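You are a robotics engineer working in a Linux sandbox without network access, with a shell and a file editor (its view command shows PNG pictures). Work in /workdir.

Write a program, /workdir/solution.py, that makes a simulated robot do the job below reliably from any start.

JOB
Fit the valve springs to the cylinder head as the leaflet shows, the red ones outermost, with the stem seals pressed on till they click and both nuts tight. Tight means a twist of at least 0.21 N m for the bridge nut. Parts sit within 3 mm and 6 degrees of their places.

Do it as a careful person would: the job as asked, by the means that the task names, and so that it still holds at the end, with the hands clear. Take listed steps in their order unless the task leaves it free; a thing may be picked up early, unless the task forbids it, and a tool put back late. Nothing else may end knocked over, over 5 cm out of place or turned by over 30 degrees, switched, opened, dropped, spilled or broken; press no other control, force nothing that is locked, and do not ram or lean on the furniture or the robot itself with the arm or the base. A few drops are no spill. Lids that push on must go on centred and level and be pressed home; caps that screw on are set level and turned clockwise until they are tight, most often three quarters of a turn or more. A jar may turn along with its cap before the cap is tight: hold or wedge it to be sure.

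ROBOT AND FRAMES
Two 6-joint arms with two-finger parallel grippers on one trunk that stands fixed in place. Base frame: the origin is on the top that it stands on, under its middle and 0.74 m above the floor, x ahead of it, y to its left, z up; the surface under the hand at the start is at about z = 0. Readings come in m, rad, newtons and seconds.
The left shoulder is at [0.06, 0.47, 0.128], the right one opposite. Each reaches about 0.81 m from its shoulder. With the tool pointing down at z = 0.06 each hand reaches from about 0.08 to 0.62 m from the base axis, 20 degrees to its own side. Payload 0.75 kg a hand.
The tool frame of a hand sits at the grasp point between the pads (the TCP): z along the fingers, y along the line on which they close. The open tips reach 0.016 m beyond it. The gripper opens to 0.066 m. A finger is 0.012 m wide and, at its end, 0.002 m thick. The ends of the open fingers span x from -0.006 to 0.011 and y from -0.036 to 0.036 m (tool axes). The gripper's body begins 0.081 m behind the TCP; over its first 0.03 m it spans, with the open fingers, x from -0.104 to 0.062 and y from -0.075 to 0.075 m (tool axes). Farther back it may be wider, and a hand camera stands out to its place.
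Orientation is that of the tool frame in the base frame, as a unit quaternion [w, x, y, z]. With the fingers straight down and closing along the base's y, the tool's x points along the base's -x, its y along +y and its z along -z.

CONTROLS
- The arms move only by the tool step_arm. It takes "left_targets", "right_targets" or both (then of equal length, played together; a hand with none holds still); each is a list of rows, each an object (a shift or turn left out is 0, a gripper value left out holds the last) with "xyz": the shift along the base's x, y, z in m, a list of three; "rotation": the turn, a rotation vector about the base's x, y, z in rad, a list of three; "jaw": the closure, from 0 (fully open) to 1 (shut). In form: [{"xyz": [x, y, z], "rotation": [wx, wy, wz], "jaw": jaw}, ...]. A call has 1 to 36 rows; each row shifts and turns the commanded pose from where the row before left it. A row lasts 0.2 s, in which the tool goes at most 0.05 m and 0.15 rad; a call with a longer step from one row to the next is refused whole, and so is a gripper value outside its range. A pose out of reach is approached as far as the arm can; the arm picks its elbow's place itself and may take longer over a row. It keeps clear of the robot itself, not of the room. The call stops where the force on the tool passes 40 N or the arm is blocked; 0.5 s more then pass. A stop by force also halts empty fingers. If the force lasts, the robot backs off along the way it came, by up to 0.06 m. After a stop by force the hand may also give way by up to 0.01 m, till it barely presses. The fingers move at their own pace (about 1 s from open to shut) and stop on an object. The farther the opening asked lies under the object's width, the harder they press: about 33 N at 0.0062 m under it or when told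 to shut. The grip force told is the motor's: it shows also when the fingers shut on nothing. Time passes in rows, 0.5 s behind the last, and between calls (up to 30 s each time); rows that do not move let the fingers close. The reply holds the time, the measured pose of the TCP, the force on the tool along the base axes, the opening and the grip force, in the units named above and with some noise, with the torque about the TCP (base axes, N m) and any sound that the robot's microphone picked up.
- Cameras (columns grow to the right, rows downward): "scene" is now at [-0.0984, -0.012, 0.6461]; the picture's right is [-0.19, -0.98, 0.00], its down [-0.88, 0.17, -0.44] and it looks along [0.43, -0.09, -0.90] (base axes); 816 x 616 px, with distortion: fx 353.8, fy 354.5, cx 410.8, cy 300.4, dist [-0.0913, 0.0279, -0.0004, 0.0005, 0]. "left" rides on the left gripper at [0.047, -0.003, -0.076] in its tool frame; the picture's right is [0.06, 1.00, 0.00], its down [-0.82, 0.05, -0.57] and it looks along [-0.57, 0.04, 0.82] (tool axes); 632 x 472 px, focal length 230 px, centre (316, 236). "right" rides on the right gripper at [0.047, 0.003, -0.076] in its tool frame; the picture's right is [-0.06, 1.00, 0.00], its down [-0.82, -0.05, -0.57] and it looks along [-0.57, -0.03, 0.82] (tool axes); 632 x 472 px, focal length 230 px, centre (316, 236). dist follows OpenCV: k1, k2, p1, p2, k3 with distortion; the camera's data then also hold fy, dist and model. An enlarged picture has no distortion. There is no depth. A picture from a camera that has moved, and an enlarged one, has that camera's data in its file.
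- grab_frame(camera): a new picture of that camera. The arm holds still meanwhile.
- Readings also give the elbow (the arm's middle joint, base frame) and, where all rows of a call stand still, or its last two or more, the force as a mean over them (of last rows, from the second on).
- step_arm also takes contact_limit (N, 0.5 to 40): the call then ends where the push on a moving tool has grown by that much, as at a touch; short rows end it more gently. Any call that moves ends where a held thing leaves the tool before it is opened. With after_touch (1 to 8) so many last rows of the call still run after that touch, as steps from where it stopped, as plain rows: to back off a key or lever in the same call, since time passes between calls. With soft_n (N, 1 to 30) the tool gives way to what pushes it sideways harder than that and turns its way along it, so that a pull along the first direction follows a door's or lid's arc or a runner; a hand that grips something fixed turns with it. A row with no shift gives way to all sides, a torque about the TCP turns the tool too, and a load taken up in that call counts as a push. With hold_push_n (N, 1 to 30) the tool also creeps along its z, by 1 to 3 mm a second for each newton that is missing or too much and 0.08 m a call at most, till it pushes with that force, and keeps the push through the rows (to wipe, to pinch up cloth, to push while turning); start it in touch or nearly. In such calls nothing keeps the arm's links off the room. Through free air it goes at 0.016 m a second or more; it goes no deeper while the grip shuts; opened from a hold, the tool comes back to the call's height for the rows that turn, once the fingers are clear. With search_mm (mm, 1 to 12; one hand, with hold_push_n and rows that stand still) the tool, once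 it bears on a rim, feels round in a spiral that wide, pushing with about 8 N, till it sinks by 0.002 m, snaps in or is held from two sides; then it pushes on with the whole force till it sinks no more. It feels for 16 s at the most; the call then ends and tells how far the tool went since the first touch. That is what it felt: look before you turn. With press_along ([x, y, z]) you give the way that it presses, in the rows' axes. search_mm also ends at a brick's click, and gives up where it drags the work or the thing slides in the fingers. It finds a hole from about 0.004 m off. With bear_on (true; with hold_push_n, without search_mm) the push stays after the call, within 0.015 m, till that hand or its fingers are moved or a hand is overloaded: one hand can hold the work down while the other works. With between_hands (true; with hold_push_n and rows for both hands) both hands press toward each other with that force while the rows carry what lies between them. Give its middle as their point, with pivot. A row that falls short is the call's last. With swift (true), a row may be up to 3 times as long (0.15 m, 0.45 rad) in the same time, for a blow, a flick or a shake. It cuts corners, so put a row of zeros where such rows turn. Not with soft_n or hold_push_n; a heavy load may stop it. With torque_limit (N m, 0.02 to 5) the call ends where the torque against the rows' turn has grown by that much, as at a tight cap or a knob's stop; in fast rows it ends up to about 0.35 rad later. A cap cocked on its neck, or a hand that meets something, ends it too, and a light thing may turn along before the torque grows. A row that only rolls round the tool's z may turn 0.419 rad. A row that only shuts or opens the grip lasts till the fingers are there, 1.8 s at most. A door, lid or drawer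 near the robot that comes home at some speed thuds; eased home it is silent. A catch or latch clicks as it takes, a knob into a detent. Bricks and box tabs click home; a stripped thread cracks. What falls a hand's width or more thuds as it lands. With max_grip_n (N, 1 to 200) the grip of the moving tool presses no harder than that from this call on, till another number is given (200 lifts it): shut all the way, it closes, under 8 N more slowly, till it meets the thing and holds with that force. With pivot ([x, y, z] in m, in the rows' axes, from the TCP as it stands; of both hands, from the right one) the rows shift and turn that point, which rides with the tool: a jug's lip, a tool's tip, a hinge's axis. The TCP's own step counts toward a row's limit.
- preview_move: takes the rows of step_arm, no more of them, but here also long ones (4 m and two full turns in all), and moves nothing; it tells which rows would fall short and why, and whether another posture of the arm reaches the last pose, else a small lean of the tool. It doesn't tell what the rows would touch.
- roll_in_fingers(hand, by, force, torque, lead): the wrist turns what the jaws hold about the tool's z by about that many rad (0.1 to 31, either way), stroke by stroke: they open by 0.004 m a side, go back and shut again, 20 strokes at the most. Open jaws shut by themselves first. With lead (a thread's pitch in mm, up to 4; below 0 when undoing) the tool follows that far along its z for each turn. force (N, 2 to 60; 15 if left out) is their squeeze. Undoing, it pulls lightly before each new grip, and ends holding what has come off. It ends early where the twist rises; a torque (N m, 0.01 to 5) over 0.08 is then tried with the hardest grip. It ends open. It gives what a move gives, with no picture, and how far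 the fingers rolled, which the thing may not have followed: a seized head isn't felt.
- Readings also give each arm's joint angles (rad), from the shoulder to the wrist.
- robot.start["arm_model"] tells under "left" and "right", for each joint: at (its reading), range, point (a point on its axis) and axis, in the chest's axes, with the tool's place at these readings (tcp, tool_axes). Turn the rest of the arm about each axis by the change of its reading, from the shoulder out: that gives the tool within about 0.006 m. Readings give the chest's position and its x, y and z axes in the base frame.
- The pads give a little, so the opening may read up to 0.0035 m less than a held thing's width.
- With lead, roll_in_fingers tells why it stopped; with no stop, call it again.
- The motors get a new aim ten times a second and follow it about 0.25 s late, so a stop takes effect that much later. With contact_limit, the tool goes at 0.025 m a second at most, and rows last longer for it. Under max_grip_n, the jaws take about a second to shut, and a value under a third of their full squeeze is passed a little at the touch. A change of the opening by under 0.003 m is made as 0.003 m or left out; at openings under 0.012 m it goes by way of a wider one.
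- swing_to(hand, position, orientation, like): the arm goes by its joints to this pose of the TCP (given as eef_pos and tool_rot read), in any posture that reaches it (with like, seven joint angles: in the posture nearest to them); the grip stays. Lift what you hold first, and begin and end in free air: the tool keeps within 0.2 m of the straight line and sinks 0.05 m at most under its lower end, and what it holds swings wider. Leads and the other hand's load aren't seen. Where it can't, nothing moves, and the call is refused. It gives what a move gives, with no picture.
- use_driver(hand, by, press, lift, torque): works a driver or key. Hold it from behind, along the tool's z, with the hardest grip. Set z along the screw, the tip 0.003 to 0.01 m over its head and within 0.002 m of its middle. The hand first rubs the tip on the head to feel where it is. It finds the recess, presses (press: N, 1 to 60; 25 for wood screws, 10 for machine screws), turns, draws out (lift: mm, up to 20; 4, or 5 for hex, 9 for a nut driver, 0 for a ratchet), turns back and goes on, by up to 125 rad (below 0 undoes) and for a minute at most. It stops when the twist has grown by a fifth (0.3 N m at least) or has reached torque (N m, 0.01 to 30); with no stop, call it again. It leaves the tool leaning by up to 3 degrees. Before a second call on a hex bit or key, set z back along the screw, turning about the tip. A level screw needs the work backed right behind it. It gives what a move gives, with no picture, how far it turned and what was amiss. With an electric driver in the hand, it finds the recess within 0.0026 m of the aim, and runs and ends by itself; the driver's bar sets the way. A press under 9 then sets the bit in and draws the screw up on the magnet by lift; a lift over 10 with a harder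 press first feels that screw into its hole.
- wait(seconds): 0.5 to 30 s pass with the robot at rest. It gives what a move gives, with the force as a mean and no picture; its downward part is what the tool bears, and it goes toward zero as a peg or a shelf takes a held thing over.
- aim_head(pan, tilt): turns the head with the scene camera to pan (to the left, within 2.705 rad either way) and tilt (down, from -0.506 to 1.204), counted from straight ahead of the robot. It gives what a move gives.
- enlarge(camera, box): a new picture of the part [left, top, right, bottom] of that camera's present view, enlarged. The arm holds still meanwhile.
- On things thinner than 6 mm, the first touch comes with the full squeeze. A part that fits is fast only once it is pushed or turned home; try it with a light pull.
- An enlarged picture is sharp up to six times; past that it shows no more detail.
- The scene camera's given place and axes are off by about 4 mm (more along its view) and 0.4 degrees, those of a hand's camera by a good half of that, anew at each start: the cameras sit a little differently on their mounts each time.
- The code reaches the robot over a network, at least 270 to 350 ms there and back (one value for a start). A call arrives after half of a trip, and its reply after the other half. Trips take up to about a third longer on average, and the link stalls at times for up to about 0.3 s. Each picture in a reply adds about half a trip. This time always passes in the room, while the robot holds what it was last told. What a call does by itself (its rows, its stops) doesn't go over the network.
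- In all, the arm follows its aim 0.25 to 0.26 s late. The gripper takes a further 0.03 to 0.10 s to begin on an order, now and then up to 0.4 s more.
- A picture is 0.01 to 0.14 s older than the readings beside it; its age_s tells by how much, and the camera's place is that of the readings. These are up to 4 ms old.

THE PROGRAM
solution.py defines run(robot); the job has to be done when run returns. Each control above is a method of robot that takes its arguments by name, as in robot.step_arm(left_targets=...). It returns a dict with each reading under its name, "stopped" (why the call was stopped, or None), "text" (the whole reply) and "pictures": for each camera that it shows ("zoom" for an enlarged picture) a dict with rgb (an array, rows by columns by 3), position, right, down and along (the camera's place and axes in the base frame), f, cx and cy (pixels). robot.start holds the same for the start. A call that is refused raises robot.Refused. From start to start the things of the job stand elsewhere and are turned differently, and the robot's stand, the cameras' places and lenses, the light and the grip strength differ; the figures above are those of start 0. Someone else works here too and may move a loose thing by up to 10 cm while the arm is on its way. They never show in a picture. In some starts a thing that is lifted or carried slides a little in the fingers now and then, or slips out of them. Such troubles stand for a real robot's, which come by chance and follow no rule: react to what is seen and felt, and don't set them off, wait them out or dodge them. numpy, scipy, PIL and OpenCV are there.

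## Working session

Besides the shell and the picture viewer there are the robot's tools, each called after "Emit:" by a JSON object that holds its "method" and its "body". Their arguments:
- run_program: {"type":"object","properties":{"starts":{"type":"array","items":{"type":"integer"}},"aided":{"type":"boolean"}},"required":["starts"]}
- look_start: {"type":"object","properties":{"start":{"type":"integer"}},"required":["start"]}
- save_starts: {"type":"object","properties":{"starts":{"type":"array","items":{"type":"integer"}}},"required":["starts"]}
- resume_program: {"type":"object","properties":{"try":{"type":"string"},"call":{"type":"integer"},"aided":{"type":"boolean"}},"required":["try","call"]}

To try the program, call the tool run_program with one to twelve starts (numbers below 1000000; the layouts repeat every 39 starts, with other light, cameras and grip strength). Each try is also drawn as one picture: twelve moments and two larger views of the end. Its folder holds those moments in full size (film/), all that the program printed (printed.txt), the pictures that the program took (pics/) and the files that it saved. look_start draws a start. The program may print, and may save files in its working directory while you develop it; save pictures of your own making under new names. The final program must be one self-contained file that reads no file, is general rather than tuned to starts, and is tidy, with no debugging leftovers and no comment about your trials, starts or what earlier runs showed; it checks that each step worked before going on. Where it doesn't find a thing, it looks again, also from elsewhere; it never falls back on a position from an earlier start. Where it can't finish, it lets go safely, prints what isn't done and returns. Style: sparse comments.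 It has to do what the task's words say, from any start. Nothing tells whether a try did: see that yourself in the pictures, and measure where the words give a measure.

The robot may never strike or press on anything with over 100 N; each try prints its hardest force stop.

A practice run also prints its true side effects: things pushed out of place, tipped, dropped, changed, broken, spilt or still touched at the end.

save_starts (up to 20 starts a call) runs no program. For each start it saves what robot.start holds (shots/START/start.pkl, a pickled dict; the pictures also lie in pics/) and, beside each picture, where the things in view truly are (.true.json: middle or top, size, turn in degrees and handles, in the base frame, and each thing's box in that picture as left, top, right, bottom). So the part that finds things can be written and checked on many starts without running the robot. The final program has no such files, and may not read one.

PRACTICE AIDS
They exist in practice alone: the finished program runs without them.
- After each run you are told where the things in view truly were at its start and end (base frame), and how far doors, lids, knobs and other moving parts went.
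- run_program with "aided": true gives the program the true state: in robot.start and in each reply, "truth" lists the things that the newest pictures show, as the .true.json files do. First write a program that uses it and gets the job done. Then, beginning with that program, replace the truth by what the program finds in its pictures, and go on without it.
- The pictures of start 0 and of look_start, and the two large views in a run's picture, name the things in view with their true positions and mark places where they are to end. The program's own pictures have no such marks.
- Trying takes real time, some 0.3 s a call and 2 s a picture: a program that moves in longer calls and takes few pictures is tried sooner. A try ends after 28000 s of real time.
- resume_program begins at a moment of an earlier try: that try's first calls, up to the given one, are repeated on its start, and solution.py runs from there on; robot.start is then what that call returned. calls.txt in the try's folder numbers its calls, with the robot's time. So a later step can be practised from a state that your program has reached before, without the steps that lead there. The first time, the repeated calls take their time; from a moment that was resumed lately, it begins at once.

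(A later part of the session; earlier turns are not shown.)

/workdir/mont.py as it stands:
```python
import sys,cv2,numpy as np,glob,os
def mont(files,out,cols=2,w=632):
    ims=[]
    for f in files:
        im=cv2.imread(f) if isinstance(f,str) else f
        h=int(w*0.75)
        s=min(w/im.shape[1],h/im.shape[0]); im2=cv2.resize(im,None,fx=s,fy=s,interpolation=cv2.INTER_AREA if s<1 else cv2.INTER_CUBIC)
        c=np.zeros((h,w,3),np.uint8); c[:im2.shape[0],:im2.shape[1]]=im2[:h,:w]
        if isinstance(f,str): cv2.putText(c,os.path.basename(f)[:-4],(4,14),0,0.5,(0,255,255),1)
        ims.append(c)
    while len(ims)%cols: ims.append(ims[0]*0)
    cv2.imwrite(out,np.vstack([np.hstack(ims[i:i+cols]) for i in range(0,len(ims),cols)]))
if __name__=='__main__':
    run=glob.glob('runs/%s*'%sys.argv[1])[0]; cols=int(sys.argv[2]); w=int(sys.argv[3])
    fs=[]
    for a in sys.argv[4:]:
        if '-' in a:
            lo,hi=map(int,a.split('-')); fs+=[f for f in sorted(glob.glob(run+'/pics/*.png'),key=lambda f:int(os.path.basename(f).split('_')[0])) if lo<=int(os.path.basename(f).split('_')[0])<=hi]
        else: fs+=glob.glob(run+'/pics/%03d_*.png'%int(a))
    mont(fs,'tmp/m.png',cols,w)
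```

View /workdir/tmp/m1.png

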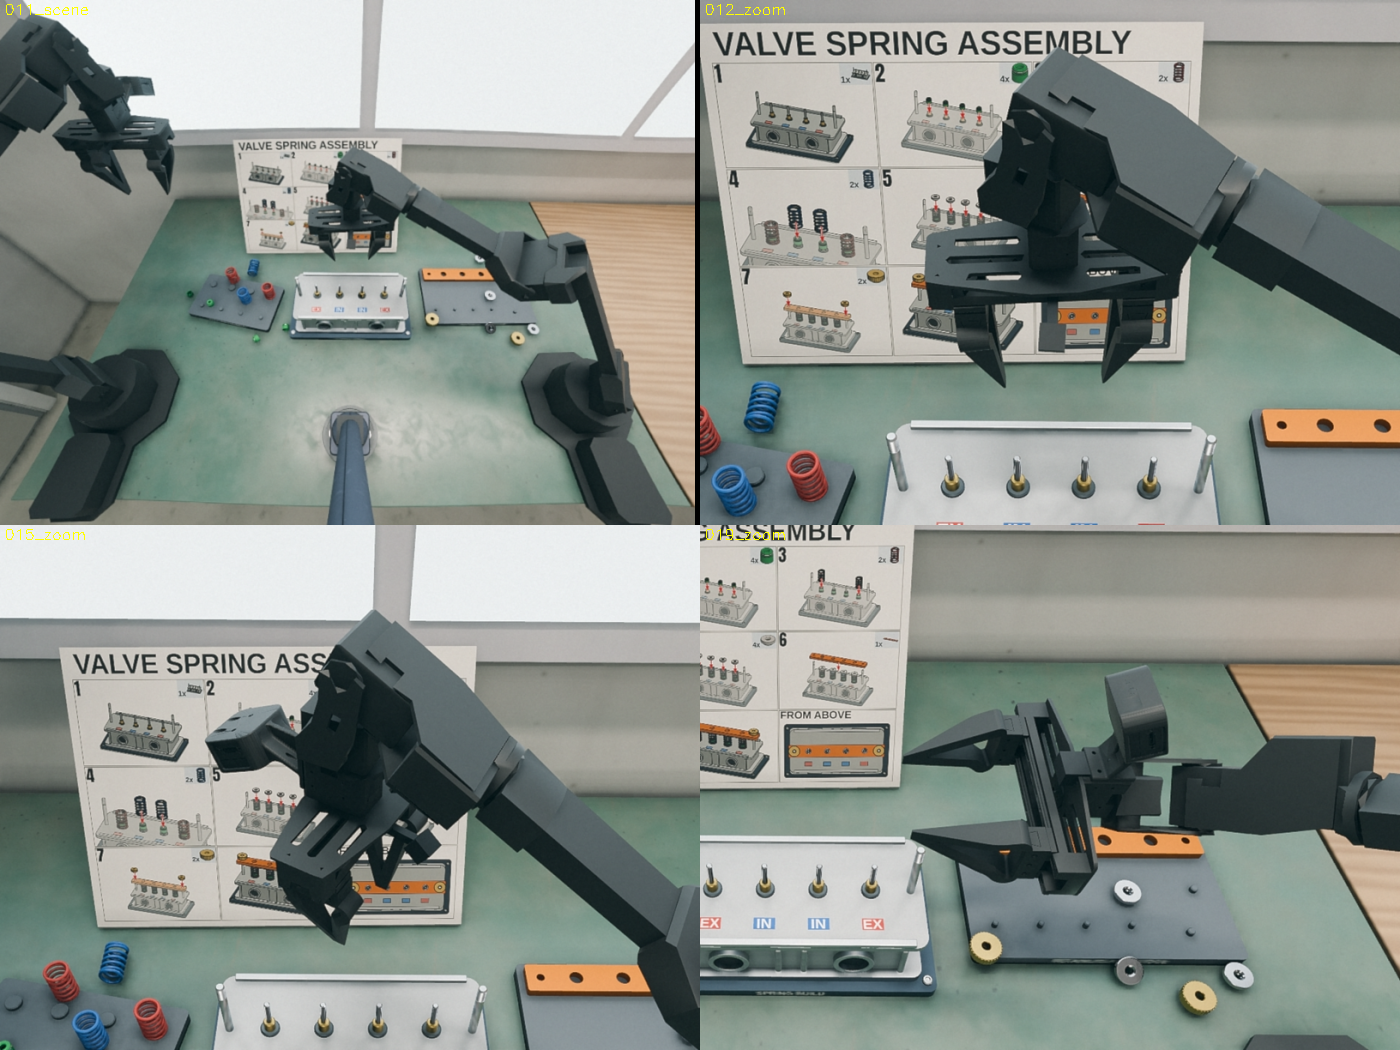

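View /workdir/tmp/m2.png

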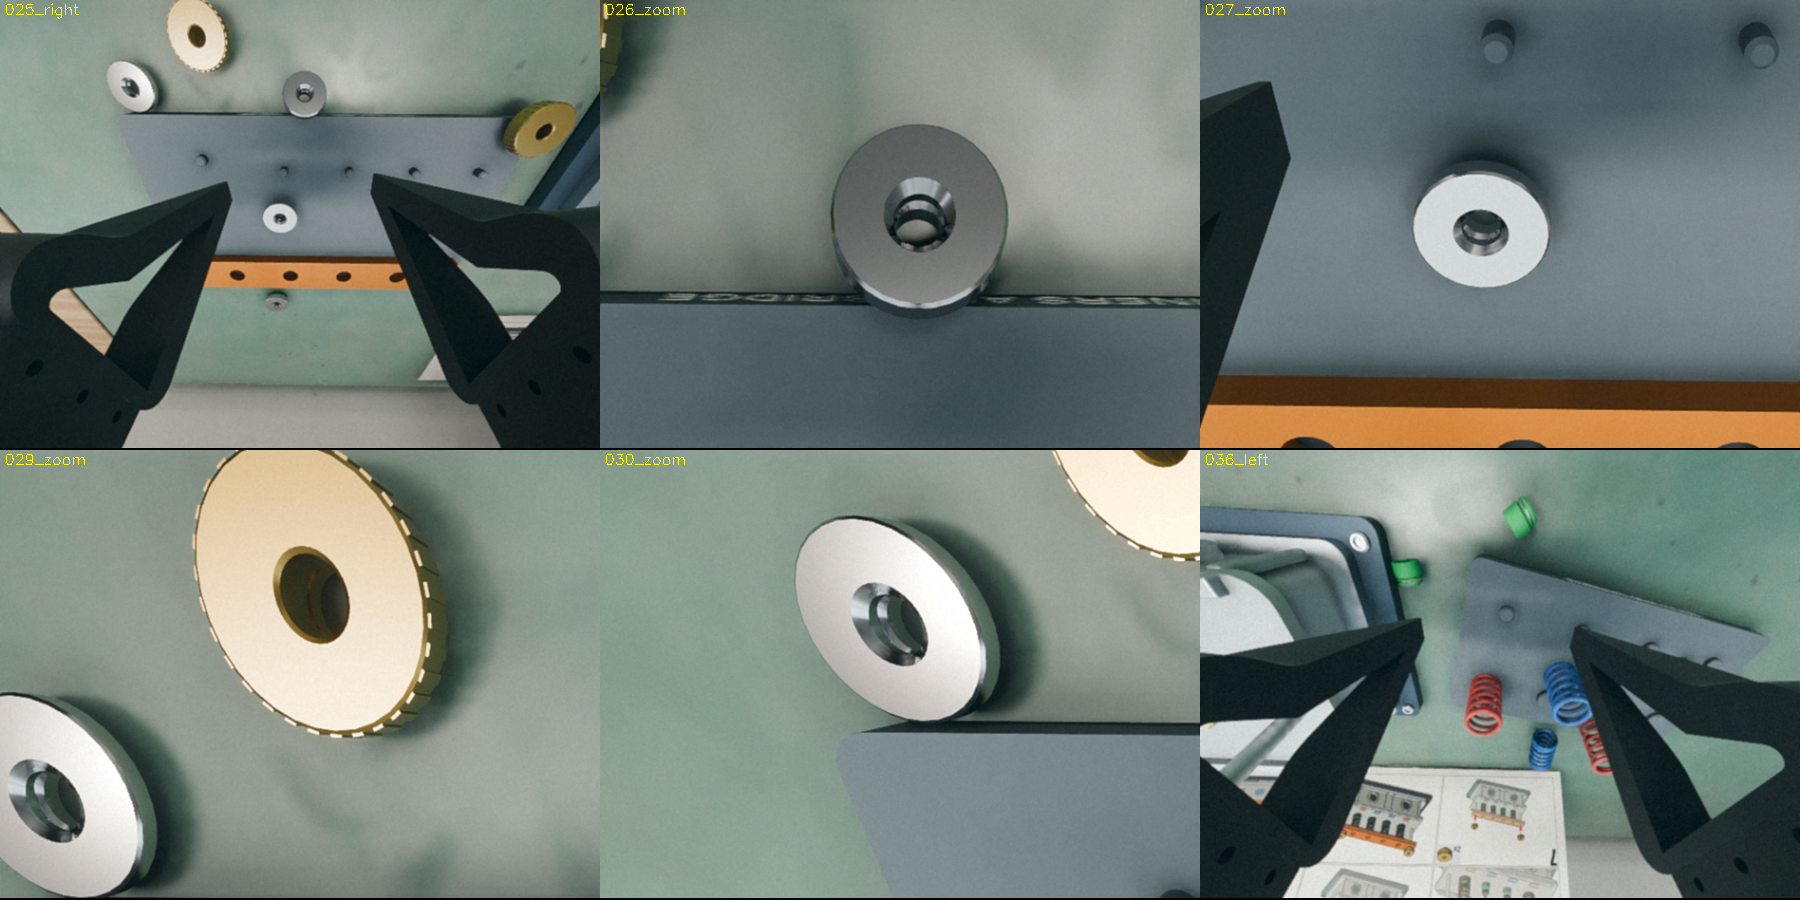

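View /workdir/tmp/m.png

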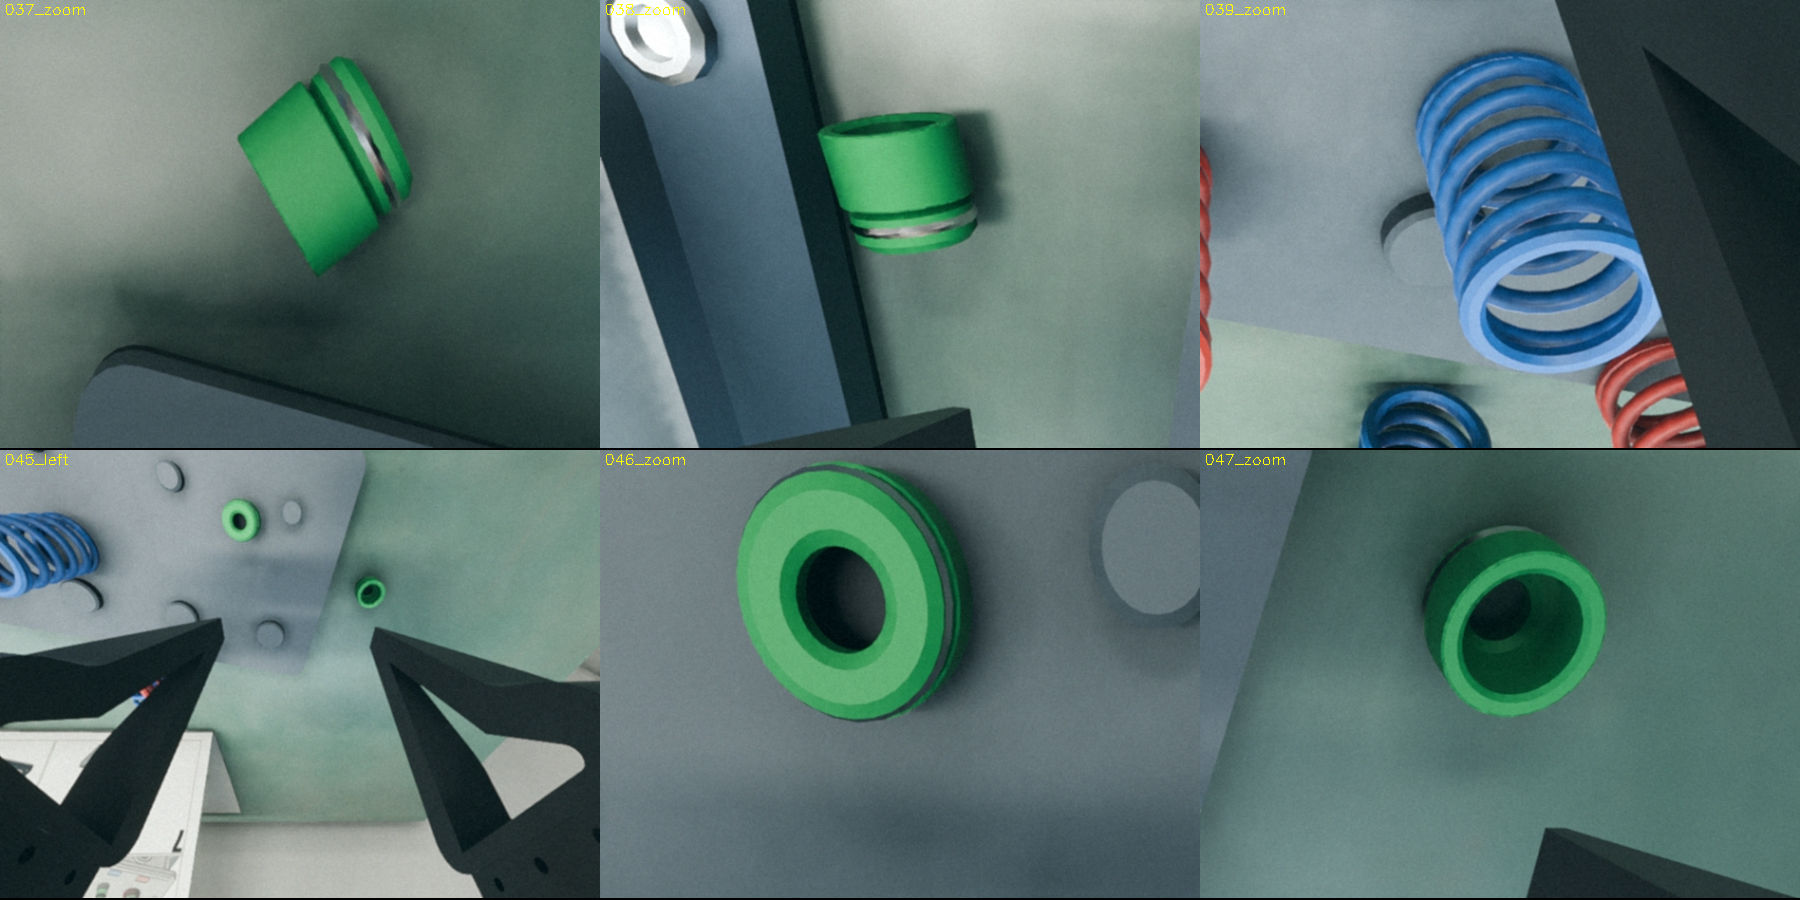

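```bash
cd /workdir; cat > src/dev0.py <<'E'
import numpy as np, pickle, cv2, time, os
from scipy.spatial.transform import Rotation as Rot
DOWN=np.array([[-1.,0,0],[0,1,0],[0,0,-1]])
def rv(v): return Rot.from_rotvec(v).as_matrix()
def qm(q): return Rot.from_quat([q[1],q[2],q[3],q[0]]).as_matrix()
class Dev:
    def __init__(s,robot):
        s.r=robot; s.last=robot.start; s.log=[]; s.tag=''
    def call(s,name,**kw):
        t=time.time()
        r=getattr(s.r,name)(**kw)
        if 'left_eef_pos' in r: s.last=r
        q={k:v for k,v in r.items() if k!='pictures'}
        q['pictures']={c:{a:b for a,b in p.items()} for c,p in r.get('pictures',{}).items()}
        s.log.append((name,kw,q,s.tag,time.time()-t,{k:v for k,v in s.last.items() if k!='pictures'}))
        return r
    def save(s): pickle.dump(s.log,open('log.pkl','wb'))
    def pose(s,h): return np.array(s.last[h+'_eef_pos']), qm(s.last[h+'_tool_rot'])
    def step(s,h,d,w=(0,0,0),n=1,**kw):
        row={'xyz':(np.array(d)/n).tolist(),'rotation':(np.array(w)/n).tolist()}
        return s.call('step_arm',**{h+'_targets':[row]*n},**kw)
    def go(s,h,p,R=DOWN,jaw=None,n_fix=1,step=0.04,**kw):
        for k in range(1+n_fix):
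            p0,R0=s.pose(h)
            d=np.array(p)-p0; w=Rot.from_matrix(R@R0.T).as_rotvec()
            n=int(max(1,np.ceil(np.linalg.norm(d)/step),np.ceil(np.linalg.norm(w)/0.13)))
            row={'xyz':(d/n).tolist(),'rotation':(w/n).tolist()}
            if jaw is not None: row['jaw']=jaw
            s.call('step_arm',**{h+'_targets':[row]*n},**kw)
            p1,R1=s.pose(h)
            print('go',h,k,np.round((p1-p)*1000,1),np.round(np.degrees(Rot.from_matrix(R1@R.T).as_rotvec()),1),s.last['stopped'],s.last[h+'_wrist_force'],s.last['clock'], s.last['text'].split('clock')[0])
    def pic(s,cam,box=None):
        r=s.call('grab_frame',camera=cam) if box is None else s.call('enlarge',camera=cam,box=[float(b) for b in box])
        p=list(r['pictures'].values())[0]
        return p
    def zoom_at(s,cam,p,P,k=4):
        q=np.array(P)-p['position']; z=q@p['along']
        u=p['cx']+p['f']*(q@p['right'])/z; v=p['cy']+p['f']*(q@p['down'])/z
        H,W=p['rgb'].shape[:2]; w=W/k/2; h=H/k/2
        u=np.clip(u,w,W-w); v=np.clip(v,h,H-h)
        return s.pic(cam,[u-w,v-h,u+w,v+h])
E
cat src/dev0.py - > solution.py <<'E'
def run(robot):
    d=Dev(robot)
    print(os.getcwd(), os.cpu_count(), os.path.exists('/workdir/src'))
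    t=time.time(); a=np.random.rand(1000,1000); a@a; sum(i*i for i in range(3000000)); print('bench',time.time()-t)
    robot.aim_head(pan=0.0,tilt=0.95)
    h='right'
    d.go(h,[0.275,-0.024,0.18],n_fix=2)
    d.pic(h,[106,0,526,314])
    for ax in range(3):
        for sg,n in ((1,6),(-1,12),(1,6)):
            for i in range(n):
                v=np.zeros(3); v[ax]=sg*0.001
                d.tag='small'
                d.step(h,v)
                print(ax,sg,np.round(d.pose(h)[0]*1000,1),d.last[h+'_joint angles'],d.last[h+'_wrist_force'],d.last['clock'])
                if i%3==2: d.pic(h,[106,0,526,314])
    d.tag='views'
    r=d.call('preview_move',right_targets=[{'xyz':[0,0,0.07],'rotation':[0,0,1.57]}]); print(r['text'])
    r=d.call('preview_move',right_targets=[{'xyz':[0,0.2,0.0]}]); print(r['text'])
    for p,w in (([0.275,-0.072,0.17],[0,0,0]),([0.275,-0.115,0.18],[0,0,0]),([0.275,-0.072,0.18],[0,0,0.7]),([0.275,-0.072,0.18],[0,0,1.4]),([0.275,-0.072,0.18],[0,0,-0.7]),([0.275,-0.02,0.18],[0,0,-1.4]),([0.3,-0.05,0.18],[0,-0.5,0]),([0.27,0.03,0.17],[0.4,0,0]),([0.25,-0.08,0.24],[0,0,0])):
        d.go(h,p,rv(w)@DOWN); d.pic(h); d.pic(h,[106,0,526,314])
    d.go(h,[0.25,-0.35,0.25])
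    s=d.pic('scene')
    for P,k in (([0.275,0,0.07],4),([0.275,0.08,0.09],6),([0.275,-0.08,0.09],6)): d.zoom_at('scene',s,P,k)
    h='left'
    for p,w in (([0.275,0.072,0.2],[0,0,0]),([0.275,0.024,0.17],[0,0,0]),([0.275,0.072,0.18],[0,0,-0.7]),([0.3,0.05,0.18],[0,-0.5,0]),([0.27,-0.03,0.17],[-0.4,0,0])):
        d.go(h,p,rv(w)@DOWN); d.pic(h); d.pic(h,[106,0,526,314])
    d.save()
    print([(l[0],round(l[4],2)) for l in d.log[-12:]])
E
```

```text
(no output)
```

Emit:
{"method": "run_program", "body": {"starts": [0]}}

```text
start 0: the program ran to its end; ended at 155 s after 165 calls; force stops 0; side effects: none; picture: runs/005_start0/film.png
truly, at the start (base frame, m): red valve spring middle [0.353, 0.301, 0.034], turned 160.0 degrees; spring retainer middle [0.306, -0.347, 0.019], turned -149.0 degrees; blue valve spring middle [0.293, 0.257, 0.034], turned 153.0 degrees; spring retainer middle [0.225, -0.33, 0.008], turned 178.0 degrees; blue valve spring middle [0.394, 0.26, 0.013], turned 91.0 degrees; spring retainer middle [0.221, -0.436, 0.005], turned -91.0 degrees; red valve spring middle [0.308, 0.2, 0.034], turned -101.0 degrees; spring retainer middle [0.434, -0.358, 0.005], turned -41.0 degrees; spring bridge middle [0.37, -0.315, 0.019], turned -90.0 degrees; stem seal middle [0.227, 0.151, 0.007], turned 96.0 degrees; stem seal middle [0.28, 0.343, 0.021], turned 0.0 degrees; stem seal middle [0.312, 0.411, 0.007], turned -84.0 degrees; stem seal middle [0.196, 0.216, 0.007], turned 39.0 degrees; bridge nut middle [0.24, -0.189, 0.022], turned -25.0 degrees; bridge nut middle [0.197, -0.387, 0.008], turned 21.0 degrees; twin head middle [0.275, 0.0, 0.071], turned -90.0 degrees
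truly, at the end (base frame, m): red valve spring middle [0.353, 0.301, 0.034], turned 160.0 degrees; spring retainer middle [0.306, -0.347, 0.019], turned -149.0 degrees; blue valve spring middle [0.293, 0.257, 0.034], turned 153.0 degrees; spring retainer middle [0.225, -0.33, 0.008], turned 178.0 degrees; blue valve spring middle [0.394, 0.26, 0.013], turned 91.0 degrees; spring retainer middle [0.221, -0.436, 0.005], turned -91.0 degrees; red valve spring middle [0.308, 0.2, 0.034], turned -101.0 degrees; spring retainer middle [0.434, -0.358, 0.005], turned -41.0 degrees; spring bridge middle [0.37, -0.315, 0.019], turned -90.0 degrees; stem seal middle [0.227, 0.151, 0.007], turned 96.0 degrees; stem seal middle [0.28, 0.343, 0.021], turned 0.0 degrees; stem seal middle [0.312, 0.411, 0.007], turned -84.0 degrees; stem seal middle [0.196, 0.216, 0.007], turned 39.0 degrees; bridge nut middle [0.24, -0.189, 0.022], turned -25.0 degrees; bridge nut middle [0.197, -0.387, 0.008], turned 21.0 degrees; twin head middle [0.275, 0.0, 0.071], turned -90.0 degrees
38 m and 0.0 rad; no clear posture reaches the last pose from here)
go right 0 [-0.1  3.2 -2. ] [-0.3  0.1 -0.2] None [3.3, 5.0, 0.4] 93.3 
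go right 1 [-2.1 -0.2 -0.1] [0.  0.  0.3] None [3.1, 5.1, 1.7] 94.3 
go right 0 [ 2.9 -0.3  3.1] [0.2 0.  0.1] None [1.5, 5.0, 0.5] 96.5 
go right 1 [ 2.6 -1.1 -0.2] [ 0.2  0.  -0.2] None [3.4, 4.7, 1.0] 97.5 
go right 0 [-2.9 -4.9  2.4] [ 0.4  0.9 -0.8] None [-2.0, -3.7, -1.5] 100.7 
go right 1 [ 0.1 -0.9  0.1] [0.1 0.1 0.1] None [-2.4, -4.7, -1.2] 101.8 
go right 0 [-0.5  3.   0.3] [ 0.1  1.  -0. ] None [-2.4, -5.1, -1.5] 104.8 
go right 1 [ 2.6  2.8 -3.6] [-0.1  0.1  0.1] None [2.0, 4.0, 2.1] 105.9 
go right 0 [-1.5 -3.3  3.1] [-2.7  0.   0.8] None [-2.3, -4.2, -1.8] 111.1 
go right 1 [-2.5  4.6 -4.4] [-0.4  0.2  0.3] None [2.3, 5.5, 1.5] 112.1 
go right 0 [ 2.6 -5.8  3.2] [-0.6 -1.  -0.7] None [-2.2, -6.0, -2.4] 115.2 
go right 1 [0.5 0.9 0.1] [-0.2 -0.  -0.3] None [-2.7, -5.6, -2.2] 116.2 
go right 0 [-1.   2.6 -7.3] [-1.   2.3 -0.4] None [2.6, 5.6, 0.3] 120.4 
go right 1 [1.2 0.3 0.8] [-0.3  0.2  0.7] None [2.6, 5.9, 0.6] 121.5 
go right 0 [-6.1 -3.2  3.9] [ 0.3 -0.6 -1.1] None [-3.1, -4.7, -1.5] 124.2 
go right 1 [ 1.  -0.4 -0.7] [0.  0.3 0.1] None [-2.6, -4.7, -2.2] 125.2 
go right 0 [ 5.   3.2 -6.7] [-0.2  0.8  0. ] None [0.8, -0.3, -1.6] 127.8 
go right 1 [1.2 0.7 4.2] [ 0.3 -0.6  0. ] None [2.1, 5.0, 3.0] 128.8 
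go right 0 [-2.  -0.6 13.3] [ 1.1 -0.5  0.2] None [1.3, 1.6, 0.7] 132.1 
go right 1 [-1.4 -2.   2.2] [ 0.6 -0.1  0. ] None [0.5, 0.0, 1.4] 133.1 
go left 0 [-3.5  5.6 -4.3] [ 1.1  0.1 -0.1] None [-3.4, 5.3, -1.5] 137.4 
go left 1 [ 0.2 -2.1 -1.1] [ 0.1 -0.3  0. ] None [-3.6, 5.3, -1.9] 138.4 
go left 0 [-0.5  4.6  0.9] [-0.1  0.   0. ] None [-1.4, 6.8, -1.5] 140.6 
go left 1 [ 2.1 -2.6 -0.6] [-0.2 -0.1  0.1] None [-1.4, 6.8, -1.4] 141.7 
go left 0 [-0.2 -6.9 -4.8] [0.6 1.4 0.6] None [2.5, -6.8, 0.5] 144.8 
go left 1 [-0.2 -0.2  0.8] [-0.1 -0.1 -0.5] None [2.5, -6.7, 1.3] 145.8 
go left 0 [0.9 3.2 9.8] [-0.1 -1.3 -0.5] None [0.4, 0.4, 1.5] 149.2 
go left 1 [-1.6  1.4 -4.4] [ 1.1  0.3 -0.1] None [-1.4, 4.9, -1.7] 150.2 
go left 0 [-1.8  0.2 -2.4] [0.5 0.3 1.2] None [-3.0, 5.0, -2.1] 153.2 
go left 1 [ 0.4 -0.3 -0.6] [-0.   0.2  0.2] None [-3.5, 4.8, -0.9] 154.3 
[('step_arm', 1.12), ('step_arm', 0.58), ('grab_frame', 0.71), ('enlarge', 0.87), ('step_arm', 1.68), ('step_arm', 1.23), ('grab_frame', 0.85), ('enlarge', 0.85), ('step_arm', 1.49), ('step_arm', 0.51), ('grab_frame', 0.74), ('enlarge', 0.73)]
```

```bash
cd /workdir; cat runs/005*/printed.txt; ls runs/005*; tail -1 runs/005*/calls.txt
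```

```text
/workdir/runs/005_start0 2 True
bench 0.1894974708557129
go right 0 [ 3.7 -1.3 -3.4] [-0.6  0.3 -0.1] None [4.5, 6.9, 2.5] 2.8 
go right 1 [ 0.  -0.5 -0.6] [0.  0.1 0.1] None [3.5, 6.0, 1.5] 4.0 
go right 2 [-0.9 -0.1 -1.6] [0.  0.1 0.1] None [3.6, 6.9, 2.2] 5.0 
0 1 [273.9 -24.1 178.5] [1.122, 0.496, 0.0, 1.028, 0.003, 1.62, 1.121] [1.9, 3.1, 0.7] 6.5
0 1 [273.9 -24.1 178.7] [1.122, 0.494, 0.0, 1.028, 0.003, 1.62, 1.121] [0.1, 1.5, -1.5] 7.5
0 1 [273.8 -24.3 178.9] [1.122, 0.494, 0.0, 1.026, 0.003, 1.621, 1.121] [-1.0, -0.5, -2.7] 8.6
0 1 [273.9 -24.3 179.1] [1.122, 0.494, 0.0, 1.026, 0.003, 1.621, 1.121] [0.3, -1.2, -2.1] 10.0
0 1 [273.9 -24.2 179.5] [1.122, 0.494, 0.0, 1.025, 0.003, 1.621, 1.121] [-1.7, -2.5, -2.4] 11.1
0 1 [274.  -24.1 179.9] [1.122, 0.494, 0.0, 1.025, 0.003, 1.621, 1.121] [-2.0, -2.9, -2.3] 12.1
0 -1 [274.1 -23.9 180.4] [1.122, 0.494, 0.0, 1.023, 0.002, 1.621, 1.121] [-2.4, -2.8, -2.6] 13.6
0 -1 [274.3 -23.8 180.7] [1.122, 0.494, 0.0, 1.023, 0.002, 1.621, 1.121] [1.0, 0.8, -0.7] 14.7
0 -1 [274.3 -23.8 180.8] [1.122, 0.494, 0.0, 1.023, 0.002, 1.621, 1.121] [0.0, 0.3, -1.2] 15.7
0 -1 [274.4 -23.6 181. ] [1.122, 0.494, 0.0, 1.021, 0.002, 1.621, 1.121] [1.0, 2.9, 0.7] 17.2
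0 -1 [274.7 -24.1 181.1] [1.122, 0.494, 0.0, 1.023, 0.0, 1.621, 1.121] [1.0, 1.0, -0.1] 18.2
0 -1 [273.3 -23.9 179.7] [1.126, 0.494, 0.0, 1.026, 0.0, 1.62, 1.124] [3.0, 5.0, 1.6] 19.3
0 -1 [272.3 -23.6 179.6] [1.127, 0.492, 0.0, 1.028, 0.0, 1.62, 1.126] [1.5, 3.0, 0.3] 20.9
0 -1 [271.8 -23.3 179.5] [1.129, 0.492, 0.0, 1.028, 0.0, 1.618, 1.127] [3.1, 5.5, 1.5] 21.9
0 -1 [270.  -23.5 177.3] [1.131, 0.492, 0.0, 1.038, -0.002, 1.614, 1.129] [5.0, 7.6, 0.7] 22.9
0 -1 [269.6 -23.3 177.5] [1.133, 0.49, 0.0, 1.038, -0.002, 1.614, 1.131] [3.2, 6.8, 2.6] 24.4
0 -1 [267.8 -22.7 177.5] [1.136, 0.49, 0.0, 1.038, -0.002, 1.614, 1.134] [3.1, 6.2, 0.6] 25.5
0 -1 [267.5 -23.1 178.3] [1.136, 0.487, 0.0, 1.04, -0.002, 1.614, 1.136] [4.6, 7.2, 1.3] 26.5
0 1 [267.2 -23.4 178.1] [1.138, 0.487, 0.0, 1.044, -0.002, 1.613, 1.136] [2.6, 4.5, 0.8] 28.1
0 1 [267.1 -23.4 178.2] [1.138, 0.487, 0.0, 1.044, -0.002, 1.613, 1.136] [1.6, 3.4, -1.1] 29.1
0 1 [266.9 -23.9 179.2] [1.138, 0.485, 0.0, 1.04, -0.002, 1.62, 1.136] [-0.7, -2.2, -2.1] 30.1
0 1 [267.2 -23.2 180.4] [1.138, 0.485, 0.0, 1.037, -0.002, 1.62, 1.136] [-1.1, -2.4, -2.7] 31.6
0 1 [267.3 -23.1 180.7] [1.138, 0.485, 0.0, 1.037, -0.002, 1.62, 1.136] [-0.5, -0.7, -1.3] 32.7
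0 1 [267.5 -22.7 180.8] [1.138, 0.485, 0.0, 1.037, -0.002, 1.616, 1.136] [1.0, 2.4, 0.5] 33.7
1 1 [267.5 -23.1 180.7] [1.136, 0.485, 0.0, 1.035, -0.002, 1.618, 1.134] [-2.2, -3.9, -3.1] 35.2
1 1 [268.1 -22.2 183.6] [1.136, 0.485, 0.0, 1.028, -0.002, 1.621, 1.134] [-2.6, -5.3, -2.0] 36.2
1 1 [268.3 -21.6 185.2] [1.136, 0.485, 0.0, 1.021, -0.002, 1.623, 1.134] [-3.4, -6.4, -2.9] 37.2
1 1 [269.  -20.  185.8] [1.136, 0.492, 0.0, 1.007, -0.002, 1.63, 1.134] [-3.0, -6.0, -3.5] 38.8
1 1 [269.3 -19.5 185.1] [1.136, 0.497, 0.0, 1.002, -0.002, 1.632, 1.134] [-3.3, -6.4, -2.0] 39.8
1 1 [269.3 -19.5 185.2] [1.136, 0.497, 0.0, 1.0, -0.002, 1.632, 1.134] [-2.8, -6.1, -1.1] 40.8
1 -1 [269.4 -19.1 185.7] [1.136, 0.497, 0.0, 0.998, -0.002, 1.634, 1.134] [-3.0, -6.0, -2.9] 42.4
1 -1 [269.5 -18.8 185.7] [1.136, 0.499, 0.0, 0.997, -0.002, 1.634, 1.134] [-0.5, -1.0, 0.7] 43.4
1 -1 [269.7 -18.7 185.6] [1.136, 0.499, 0.0, 0.998, -0.002, 1.632, 1.134] [-0.2, 0.5, 1.1] 44.4
1 -1 [269.8 -19.  185.2] [1.136, 0.499, 0.0, 0.998, -0.002, 1.632, 1.134] [1.7, 3.7, 2.3] 46.0
1 -1 [269.4 -20.  182. ] [1.136, 0.499, 0.0, 1.011, -0.002, 1.628, 1.134] [2.8, 4.9, 1.9] 47.0
1 -1 [269.2 -20.6 180.4] [1.136, 0.497, 0.0, 1.016, -0.002, 1.625, 1.134] [2.0, 5.9, 2.3] 48.1
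1 -1 [269.7 -21.6 178.4] [1.134, 0.497, 0.0, 1.023, -0.002, 1.621, 1.131] [3.1, 6.9, 2.2] 49.6
1 -1 [269.9 -22.6 177.8] [1.133, 0.496, 0.0, 1.03, -0.002, 1.618, 1.129] [3.3, 5.7, 1.5] 50.7
1 -1 [269.8 -23.9 178.4] [1.133, 0.489, 0.0, 1.037, -0.002, 1.616, 1.129] [3.1, 6.8, 1.6] 51.7
1 -1 [269.  -25.1 178.6] [1.133, 0.482, 0.0, 1.049, -0.002, 1.611, 1.129] [2.9, 6.9, 1.8] 53.2
1 -1 [268.6 -26.8 177.5] [1.131, 0.476, 0.0, 1.063, -0.002, 1.606, 1.129] [3.6, 6.8, 1.4] 54.2
1 -1 [268.9 -27.1 177.5] [1.131, 0.475, 0.0, 1.063, -0.002, 1.606, 1.127] [1.8, 5.8, 0.8] 55.2
1 1 [268.9 -27.7 177.6] [1.131, 0.475, 0.0, 1.065, -0.002, 1.607, 1.127] [0.8, 0.4, -0.8] 56.7
1 1 [269.  -27.7 177.9] [1.131, 0.475, 0.0, 1.063, -0.002, 1.607, 1.127] [-0.1, 0.0, -2.0] 57.8
1 1 [269.1 -27.7 178.1] [1.131, 0.473, 0.0, 1.063, -0.002, 1.607, 1.127] [-0.8, -0.7, -1.8] 58.8
1 1 [269.3 -27.5 179.4] [1.131, 0.473, 0.0, 1.059, -0.002, 1.609, 1.127] [-2.1, -1.9, -1.9] 60.3
1 1 [269.4 -26.8 180.6] [1.131, 0.473, 0.0, 1.056, -0.002, 1.611, 1.127] [-1.3, -3.6, -2.7] 61.4
1 1 [270.2 -25.7 185.3] [1.131, 0.473, 0.0, 1.04, -0.002, 1.616, 1.127] [-1.9, -5.8, -2.7] 62.4
2 1 [270.4 -24.9 186.8] [1.131, 0.475, 0.0, 1.031, -0.002, 1.621, 1.127] [-2.7, -5.8, -2.7] 63.9
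2 1 [270.3 -25.1 186.9] [1.131, 0.476, 0.0, 1.031, -0.002, 1.623, 1.127] [-2.3, -6.1, -2.1] 64.9
2 1 [270.3 -25.  187. ] [1.131, 0.476, 0.0, 1.03, -0.002, 1.625, 1.127] [-2.3, -5.3, -2.6] 65.9
2 1 [270.  -25.2 189.2] [1.131, 0.476, 0.0, 1.023, -0.002, 1.632, 1.127] [-3.4, -5.9, -1.2] 67.4
2 1 [270.1 -25.  191.3] [1.131, 0.478, 0.0, 1.012, -0.002, 1.639, 1.127] [-3.1, -5.5, -2.1] 68.4
2 1 [270.  -25.1 191.7] [1.131, 0.478, 0.0, 1.011, -0.002, 1.641, 1.127] [-3.1, -5.1, -1.9] 69.5
2 -1 [270.6 -24.  191.9] [1.131, 0.478, 0.0, 1.011, -0.002, 1.637, 1.127] [1.0, 0.1, 1.2] 71.0
2 -1 [270.6 -23.9 191.8] [1.131, 0.478, 0.0, 1.011, -0.002, 1.637, 1.127] [0.6, 1.1, 1.9] 72.0
2 -1 [271.2 -23.6 190.9] [1.131, 0.478, 0.0, 1.012, -0.002, 1.634, 1.127] [1.0, 2.6, 1.7] 73.0
2 -1 [271.1 -23.5 190.3] [1.131, 0.478, 0.0, 1.014, -0.002, 1.63, 1.127] [0.2, 1.1, 0.9] 74.6
2 -1 [271.  -23.3 188.3] [1.131, 0.48, 0.0, 1.021, -0.002, 1.625, 1.127] [0.2, 1.7, 0.8] 75.6
2 -1 [270.8 -23.5 186.3] [1.131, 0.48, 0.0, 1.026, -0.002, 1.62, 1.127] [2.4, 2.2, 1.2] 76.6
2 -1 [270.8 -23.5 186. ] [1.131, 0.48, 0.0, 1.028, -0.002, 1.618, 1.127] [0.1, 0.7, 1.4] 78.1
2 -1 [270.7 -23.5 185.9] [1.131, 0.48, 0.0, 1.028, -0.002, 1.618, 1.127] [-0.3, 0.9, 0.7] 79.2
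2 -1 [271.1 -22.8 185.1] [1.131, 0.48, 0.0, 1.031, -0.002, 1.613, 1.127] [1.0, 2.1, 2.1] 80.2
2 -1 [270.9 -23.2 182.9] [1.131, 0.48, 0.0, 1.038, -0.002, 1.609, 1.127] [0.7, 2.7, 1.4] 81.7
2 -1 [270.8 -23.4 181.8] [1.131, 0.48, 0.0, 1.042, -0.002, 1.606, 1.127] [1.3, 3.2, 3.2] 82.7
2 -1 [270.8 -23.2 180.7] [1.131, 0.48, 0.0, 1.045, -0.002, 1.602, 1.127] [0.8, 2.1, 1.4] 83.8
2 1 [270.8 -23.3 180.5] [1.131, 0.48, 0.0, 1.045, -0.002, 1.602, 1.127] [0.5, 2.4, 1.4] 85.2
2 1 [270.4 -24.6 180.5] [1.131, 0.48, 0.0, 1.045, -0.002, 1.607, 1.127] [-2.8, -4.3, -2.0] 86.2
2 1 [270.3 -24.8 180.9] [1.131, 0.48, 0.0, 1.044, -0.002, 1.611, 1.127] [-1.1, -4.6, -1.9] 87.2
2 1 [270.4 -24.8 181.1] [1.131, 0.48, 0.0, 1.044, -0.002, 1.613, 1.127] [-2.0, -4.7, -1.7] 88.8
2 1 [270.4 -24.6 183. ] [1.131, 0.48, 0.0, 1.037, -0.002, 1.616, 1.127] [-2.8, -3.7, -2.7] 89.8
2 1 [270.4 -24.6 183.1] [1.131, 0.48, 0.0, 1.037, -0.002, 1.618, 1.127] [-1.8, -3.1, -1.9] 90.9
every row is in reach
right hand would fall short: row 1 (row 1: the arm is stretched; short by 0.138 m and 0.0 rad; no clear posture reaches the last pose from here)
go right 0 [-0.1  3.2 -2. ] [-0.3  0.1 -0.2] None [3.3, 5.0, 0.4] 93.3 
go right 1 [-2.1 -0.2 -0.1] [0.  0.  0.3] None [3.1, 5.1, 1.7] 94.3 
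go right 0 [ 2.9 -0.3  3.1] [0.2 0.  0.1] None [1.5, 5.0, 0.5] 96.5 
go right 1 [ 2.6 -1.1 -0.2] [ 0.2  0.  -0.2] None [3.4, 4.7, 1.0] 97.5 
go right 0 [-2.9 -4.9  2.4] [ 0.4  0.9 -0.8] None [-2.0, -3.7, -1.5] 100.7 
go right 1 [ 0.1 -0.9  0.1] [0.1 0.1 0.1] None [-2.4, -4.7, -1.2] 101.8 
go right 0 [-0.5  3.   0.3] [ 0.1  1.  -0. ] None [-2.4, -5.1, -1.5] 104.8 
go right 1 [ 2.6  2.8 -3.6] [-0.1  0.1  0.1] None [2.0, 4.0, 2.1] 105.9 
go right 0 [-1.5 -3.3  3.1] [-2.7  0.   0.8] None [-2.3, -4.2, -1.8] 111.1 
go right 1 [-2.5  4.6 -4.4] [-0.4  0.2  0.3] None [2.3, 5.5, 1.5] 112.1 
go right 0 [ 2.6 -5.8  3.2] [-0.6 -1.  -0.7] None [-2.2, -6.0, -2.4] 115.2 
go right 1 [0.5 0.9 0.1] [-0.2 -0.  -0.3] None [-2.7, -5.6, -2.2] 116.2 
go right 0 [-1.   2.6 -7.3] [-1.   2.3 -0.4] None [2.6, 5.6, 0.3] 120.4 
go right 1 [1.2 0.3 0.8] [-0.3  0.2  0.7] None [2.6, 5.9, 0.6] 121.5 
go right 0 [-6.1 -3.2  3.9] [ 0.3 -0.6 -1.1] None [-3.1, -4.7, -1.5] 124.2 
go right 1 [ 1.  -0.4 -0.7] [0.  0.3 0.1] None [-2.6, -4.7, -2.2] 125.2 
go right 0 [ 5.   3.2 -6.7] [-0.2  0.8  0. ] None [0.8, -0.3, -1.6] 127.8 
go right 1 [1.2 0.7 4.2] [ 0.3 -0.6  0. ] None [2.1, 5.0, 3.0] 128.8 
go right 0 [-2.  -0.6 13.3] [ 1.1 -0.5  0.2] None [1.3, 1.6, 0.7] 132.1 
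go right 1 [-1.4 -2.   2.2] [ 0.6 -0.1  0. ] None [0.5, 0.0, 1.4] 133.1 
go left 0 [-3.5  5.6 -4.3] [ 1.1  0.1 -0.1] None [-3.4, 5.3, -1.5] 137.4 
go left 1 [ 0.2 -2.1 -1.1] [ 0.1 -0.3  0. ] None [-3.6, 5.3, -1.9] 138.4 
go left 0 [-0.5  4.6  0.9] [-0.1  0.   0. ] None [-1.4, 6.8, -1.5] 140.6 
go left 1 [ 2.1 -2.6 -0.6] [-0.2 -0.1  0.1] None [-1.4, 6.8, -1.4] 141.7 
go left 0 [-0.2 -6.9 -4.8] [0.6 1.4 0.6] None [2.5, -6.8, 0.5] 144.8 
go left 1 [-0.2 -0.2  0.8] [-0.1 -0.1 -0.5] None [2.5, -6.7, 1.3] 145.8 
go left 0 [0.9 3.2 9.8] [-0.1 -1.3 -0.5] None [0.4, 0.4, 1.5] 149.2 
go left 1 [-1.6  1.4 -4.4] [ 1.1  0.3 -0.1] None [-1.4, 4.9, -1.7] 150.2 
go left 0 [-1.8  0.2 -2.4] [0.5 0.3 1.2] None [-3.0, 5.0, -2.1] 153.2 
go left 1 [ 0.4 -0.3 -0.6] [-0.   0.2  0.2] None [-3.5, 4.8, -0.9] 154.3 
[('step_arm', 1.12), ('step_arm', 0.58), ('grab_frame', 0.71), ('enlarge', 0.87), ('step_arm', 1.68), ('step_arm', 1.23), ('grab_frame', 0.85), ('enlarge', 0.85), ('step_arm', 1.49), ('step_arm', 0.51), ('grab_frame', 0.74), ('enlarge', 0.73)]
calls.txt
film
film.png
log.pkl
pics
printed.txt
solution.py
165 155.1 s enlarge
```

```bash
cd /workdir; ls runs/005*/pics/*.png | tail -36 | xargs -n1 basename | tr '\n' ' '; python3 - <<'E'
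import pickle,glob,cv2,sys
sys.path.insert(0,'.')
from mont import mont
L=pickle.load(open(glob.glob('runs/005*/log.pkl')[0],'rb'))
P=[(i,l[0],l[1],l[3],list(l[2]['pictures'].values())[0]) for i,l in enumerate(L) if l[2]['pictures']]
for p in P[-32:]: print(p[0],p[1],p[2],p[4]['f'],p[4]['cx'],p[4]['cy'],p[4]['rgb'].shape)
Z=[p for p in P if p[1]=='enlarge' and p[2]['camera']=='scene']
mont([p[4]['rgb'][...,::-1] for p in Z[1:]],'tmp/m.png',2,816)
print(L[-1][2].keys())
E
```

```text
104_zoom.png 108_zoom.png 113_zoom.png 118_zoom.png 123_right.png 124_zoom.png 128_right.png 129_zoom.png 133_right.png 134_zoom.png 137_right.png 138_zoom.png 142_right.png 143_zoom.png 146_right.png 147_zoom.png 151_right.png 152_zoom.png 156_right.png 157_zoom.png 160_right.png 161_zoom.png 165_scene.png 166_zoom.png 167_zoom.png 168_zoom.png 171_left.png 172_zoom.png 176_left.png 177_zoom.png 180_left.png 181_zoom.png 185_left.png 186_zoom.png 189_left.png 190_zoom.png 104 grab_frame {'camera': 'right'} 230.3 316.0 236.0 (472, 632, 3)
105 enlarge {'camera': 'right', 'box': [106.0, 0.0, 526.0, 314.0]} 346.3 316.0 354.8 (472, 632, 3)
108 grab_frame {'camera': 'right'} 230.3 316.0 236.0 (472, 632, 3)
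109 enlarge {'camera': 'right', 'box': [106.0, 0.0, 526.0, 314.0]} 346.3 316.0 354.8 (472, 632, 3)
112 grab_frame {'camera': 'right'} 230.3 316.0 236.0 (472, 632, 3)
113 enlarge {'camera': 'right', 'box': [106.0, 0.0, 526.0, 314.0]} 346.3 316.0 354.8 (472, 632, 3)
116 grab_frame {'camera': 'right'} 230.3 316.0 236.0 (472, 632, 3)
117 enlarge {'camera': 'right', 'box': [106.0, 0.0, 526.0, 314.0]} 346.3 316.0 354.8 (472, 632, 3)
120 grab_frame {'camera': 'right'} 230.3 316.0 236.0 (472, 632, 3)
121 enlarge {'camera': 'right', 'box': [106.0, 0.0, 526.0, 314.0]} 346.3 316.0 354.8 (472, 632, 3)
124 grab_frame {'camera': 'right'} 230.3 316.0 236.0 (472, 632, 3)
125 enlarge {'camera': 'right', 'box': [106.0, 0.0, 526.0, 314.0]} 346.3 316.0 354.8 (472, 632, 3)
128 grab_frame {'camera': 'right'} 230.3 316.0 236.0 (472, 632, 3)
129 enlarge {'camera': 'right', 'box': [106.0, 0.0, 526.0, 314.0]} 346.3 316.0 354.8 (472, 632, 3)
132 grab_frame {'camera': 'right'} 230.3 316.0 236.0 (472, 632, 3)
133 enlarge {'camera': 'right', 'box': [106.0, 0.0, 526.0, 314.0]} 346.3 316.0 354.8 (472, 632, 3)
136 grab_frame {'camera': 'right'} 230.3 316.0 236.0 (472, 632, 3)
137 enlarge {'camera': 'right', 'box': [106.0, 0.0, 526.0, 314.0]} 346.3 316.0 354.8 (472, 632, 3)
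140 grab_frame {'camera': 'scene'} 353.8 410.8 300.4 (616, 816, 3)
141 enlarge {'camera': 'scene', 'box': [309.0001546769815, 248.0499535890562, 513.0001546769815, 402.0499535890562]} 1389.3 407.3 207.2 (612, 816, 3)
142 enlarge {'camera': 'scene', 'box': [300.86918531319463, 268.1551029575641, 436.86918531319463, 370.82176962423074]} 2090.5 659.5 191.5 (612, 816, 3)
143 enlarge {'camera': 'scene', 'box': [385.14483051868694, 268.2074895848212, 521.144830518687, 370.8741562514878]} 2088.8 154.7 191.3 (612, 816, 3)
146 grab_frame {'camera': 'left'} 230.3 316.0 236.0 (472, 632, 3)
147 enlarge {'camera': 'left', 'box': [106.0, 0.0, 526.0, 314.0]} 346.3 316.0 354.8 (472, 632, 3)
150 grab_frame {'camera': 'left'} 230.3 316.0 236.0 (472, 632, 3)
151 enlarge {'camera': 'left', 'box': [106.0, 0.0, 526.0, 314.0]} 346.3 316.0 354.8 (472, 632, 3)
154 grab_frame {'camera': 'left'} 230.3 316.0 236.0 (472, 632, 3)
155 enlarge {'camera': 'left', 'box': [106.0, 0.0, 526.0, 314.0]} 346.3 316.0 354.8 (472, 632, 3)
158 grab_frame {'camera': 'left'} 230.3 316.0 236.0 (472, 632, 3)
159 enlarge {'camera': 'left', 'box': [106.0, 0.0, 526.0, 314.0]} 346.3 316.0 354.8 (472, 632, 3)
162 grab_frame {'camera': 'left'} 230.3 316.0 236.0 (472, 632, 3)
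163 enlarge {'camera': 'left', 'box': [106.0, 0.0, 526.0, 314.0]} 346.3 316.0 354.8 (472, 632, 3)
dict_keys(['stopped', 'text', '1.50 times; it has an f, cx and cy of its own', 'pictures'])
```

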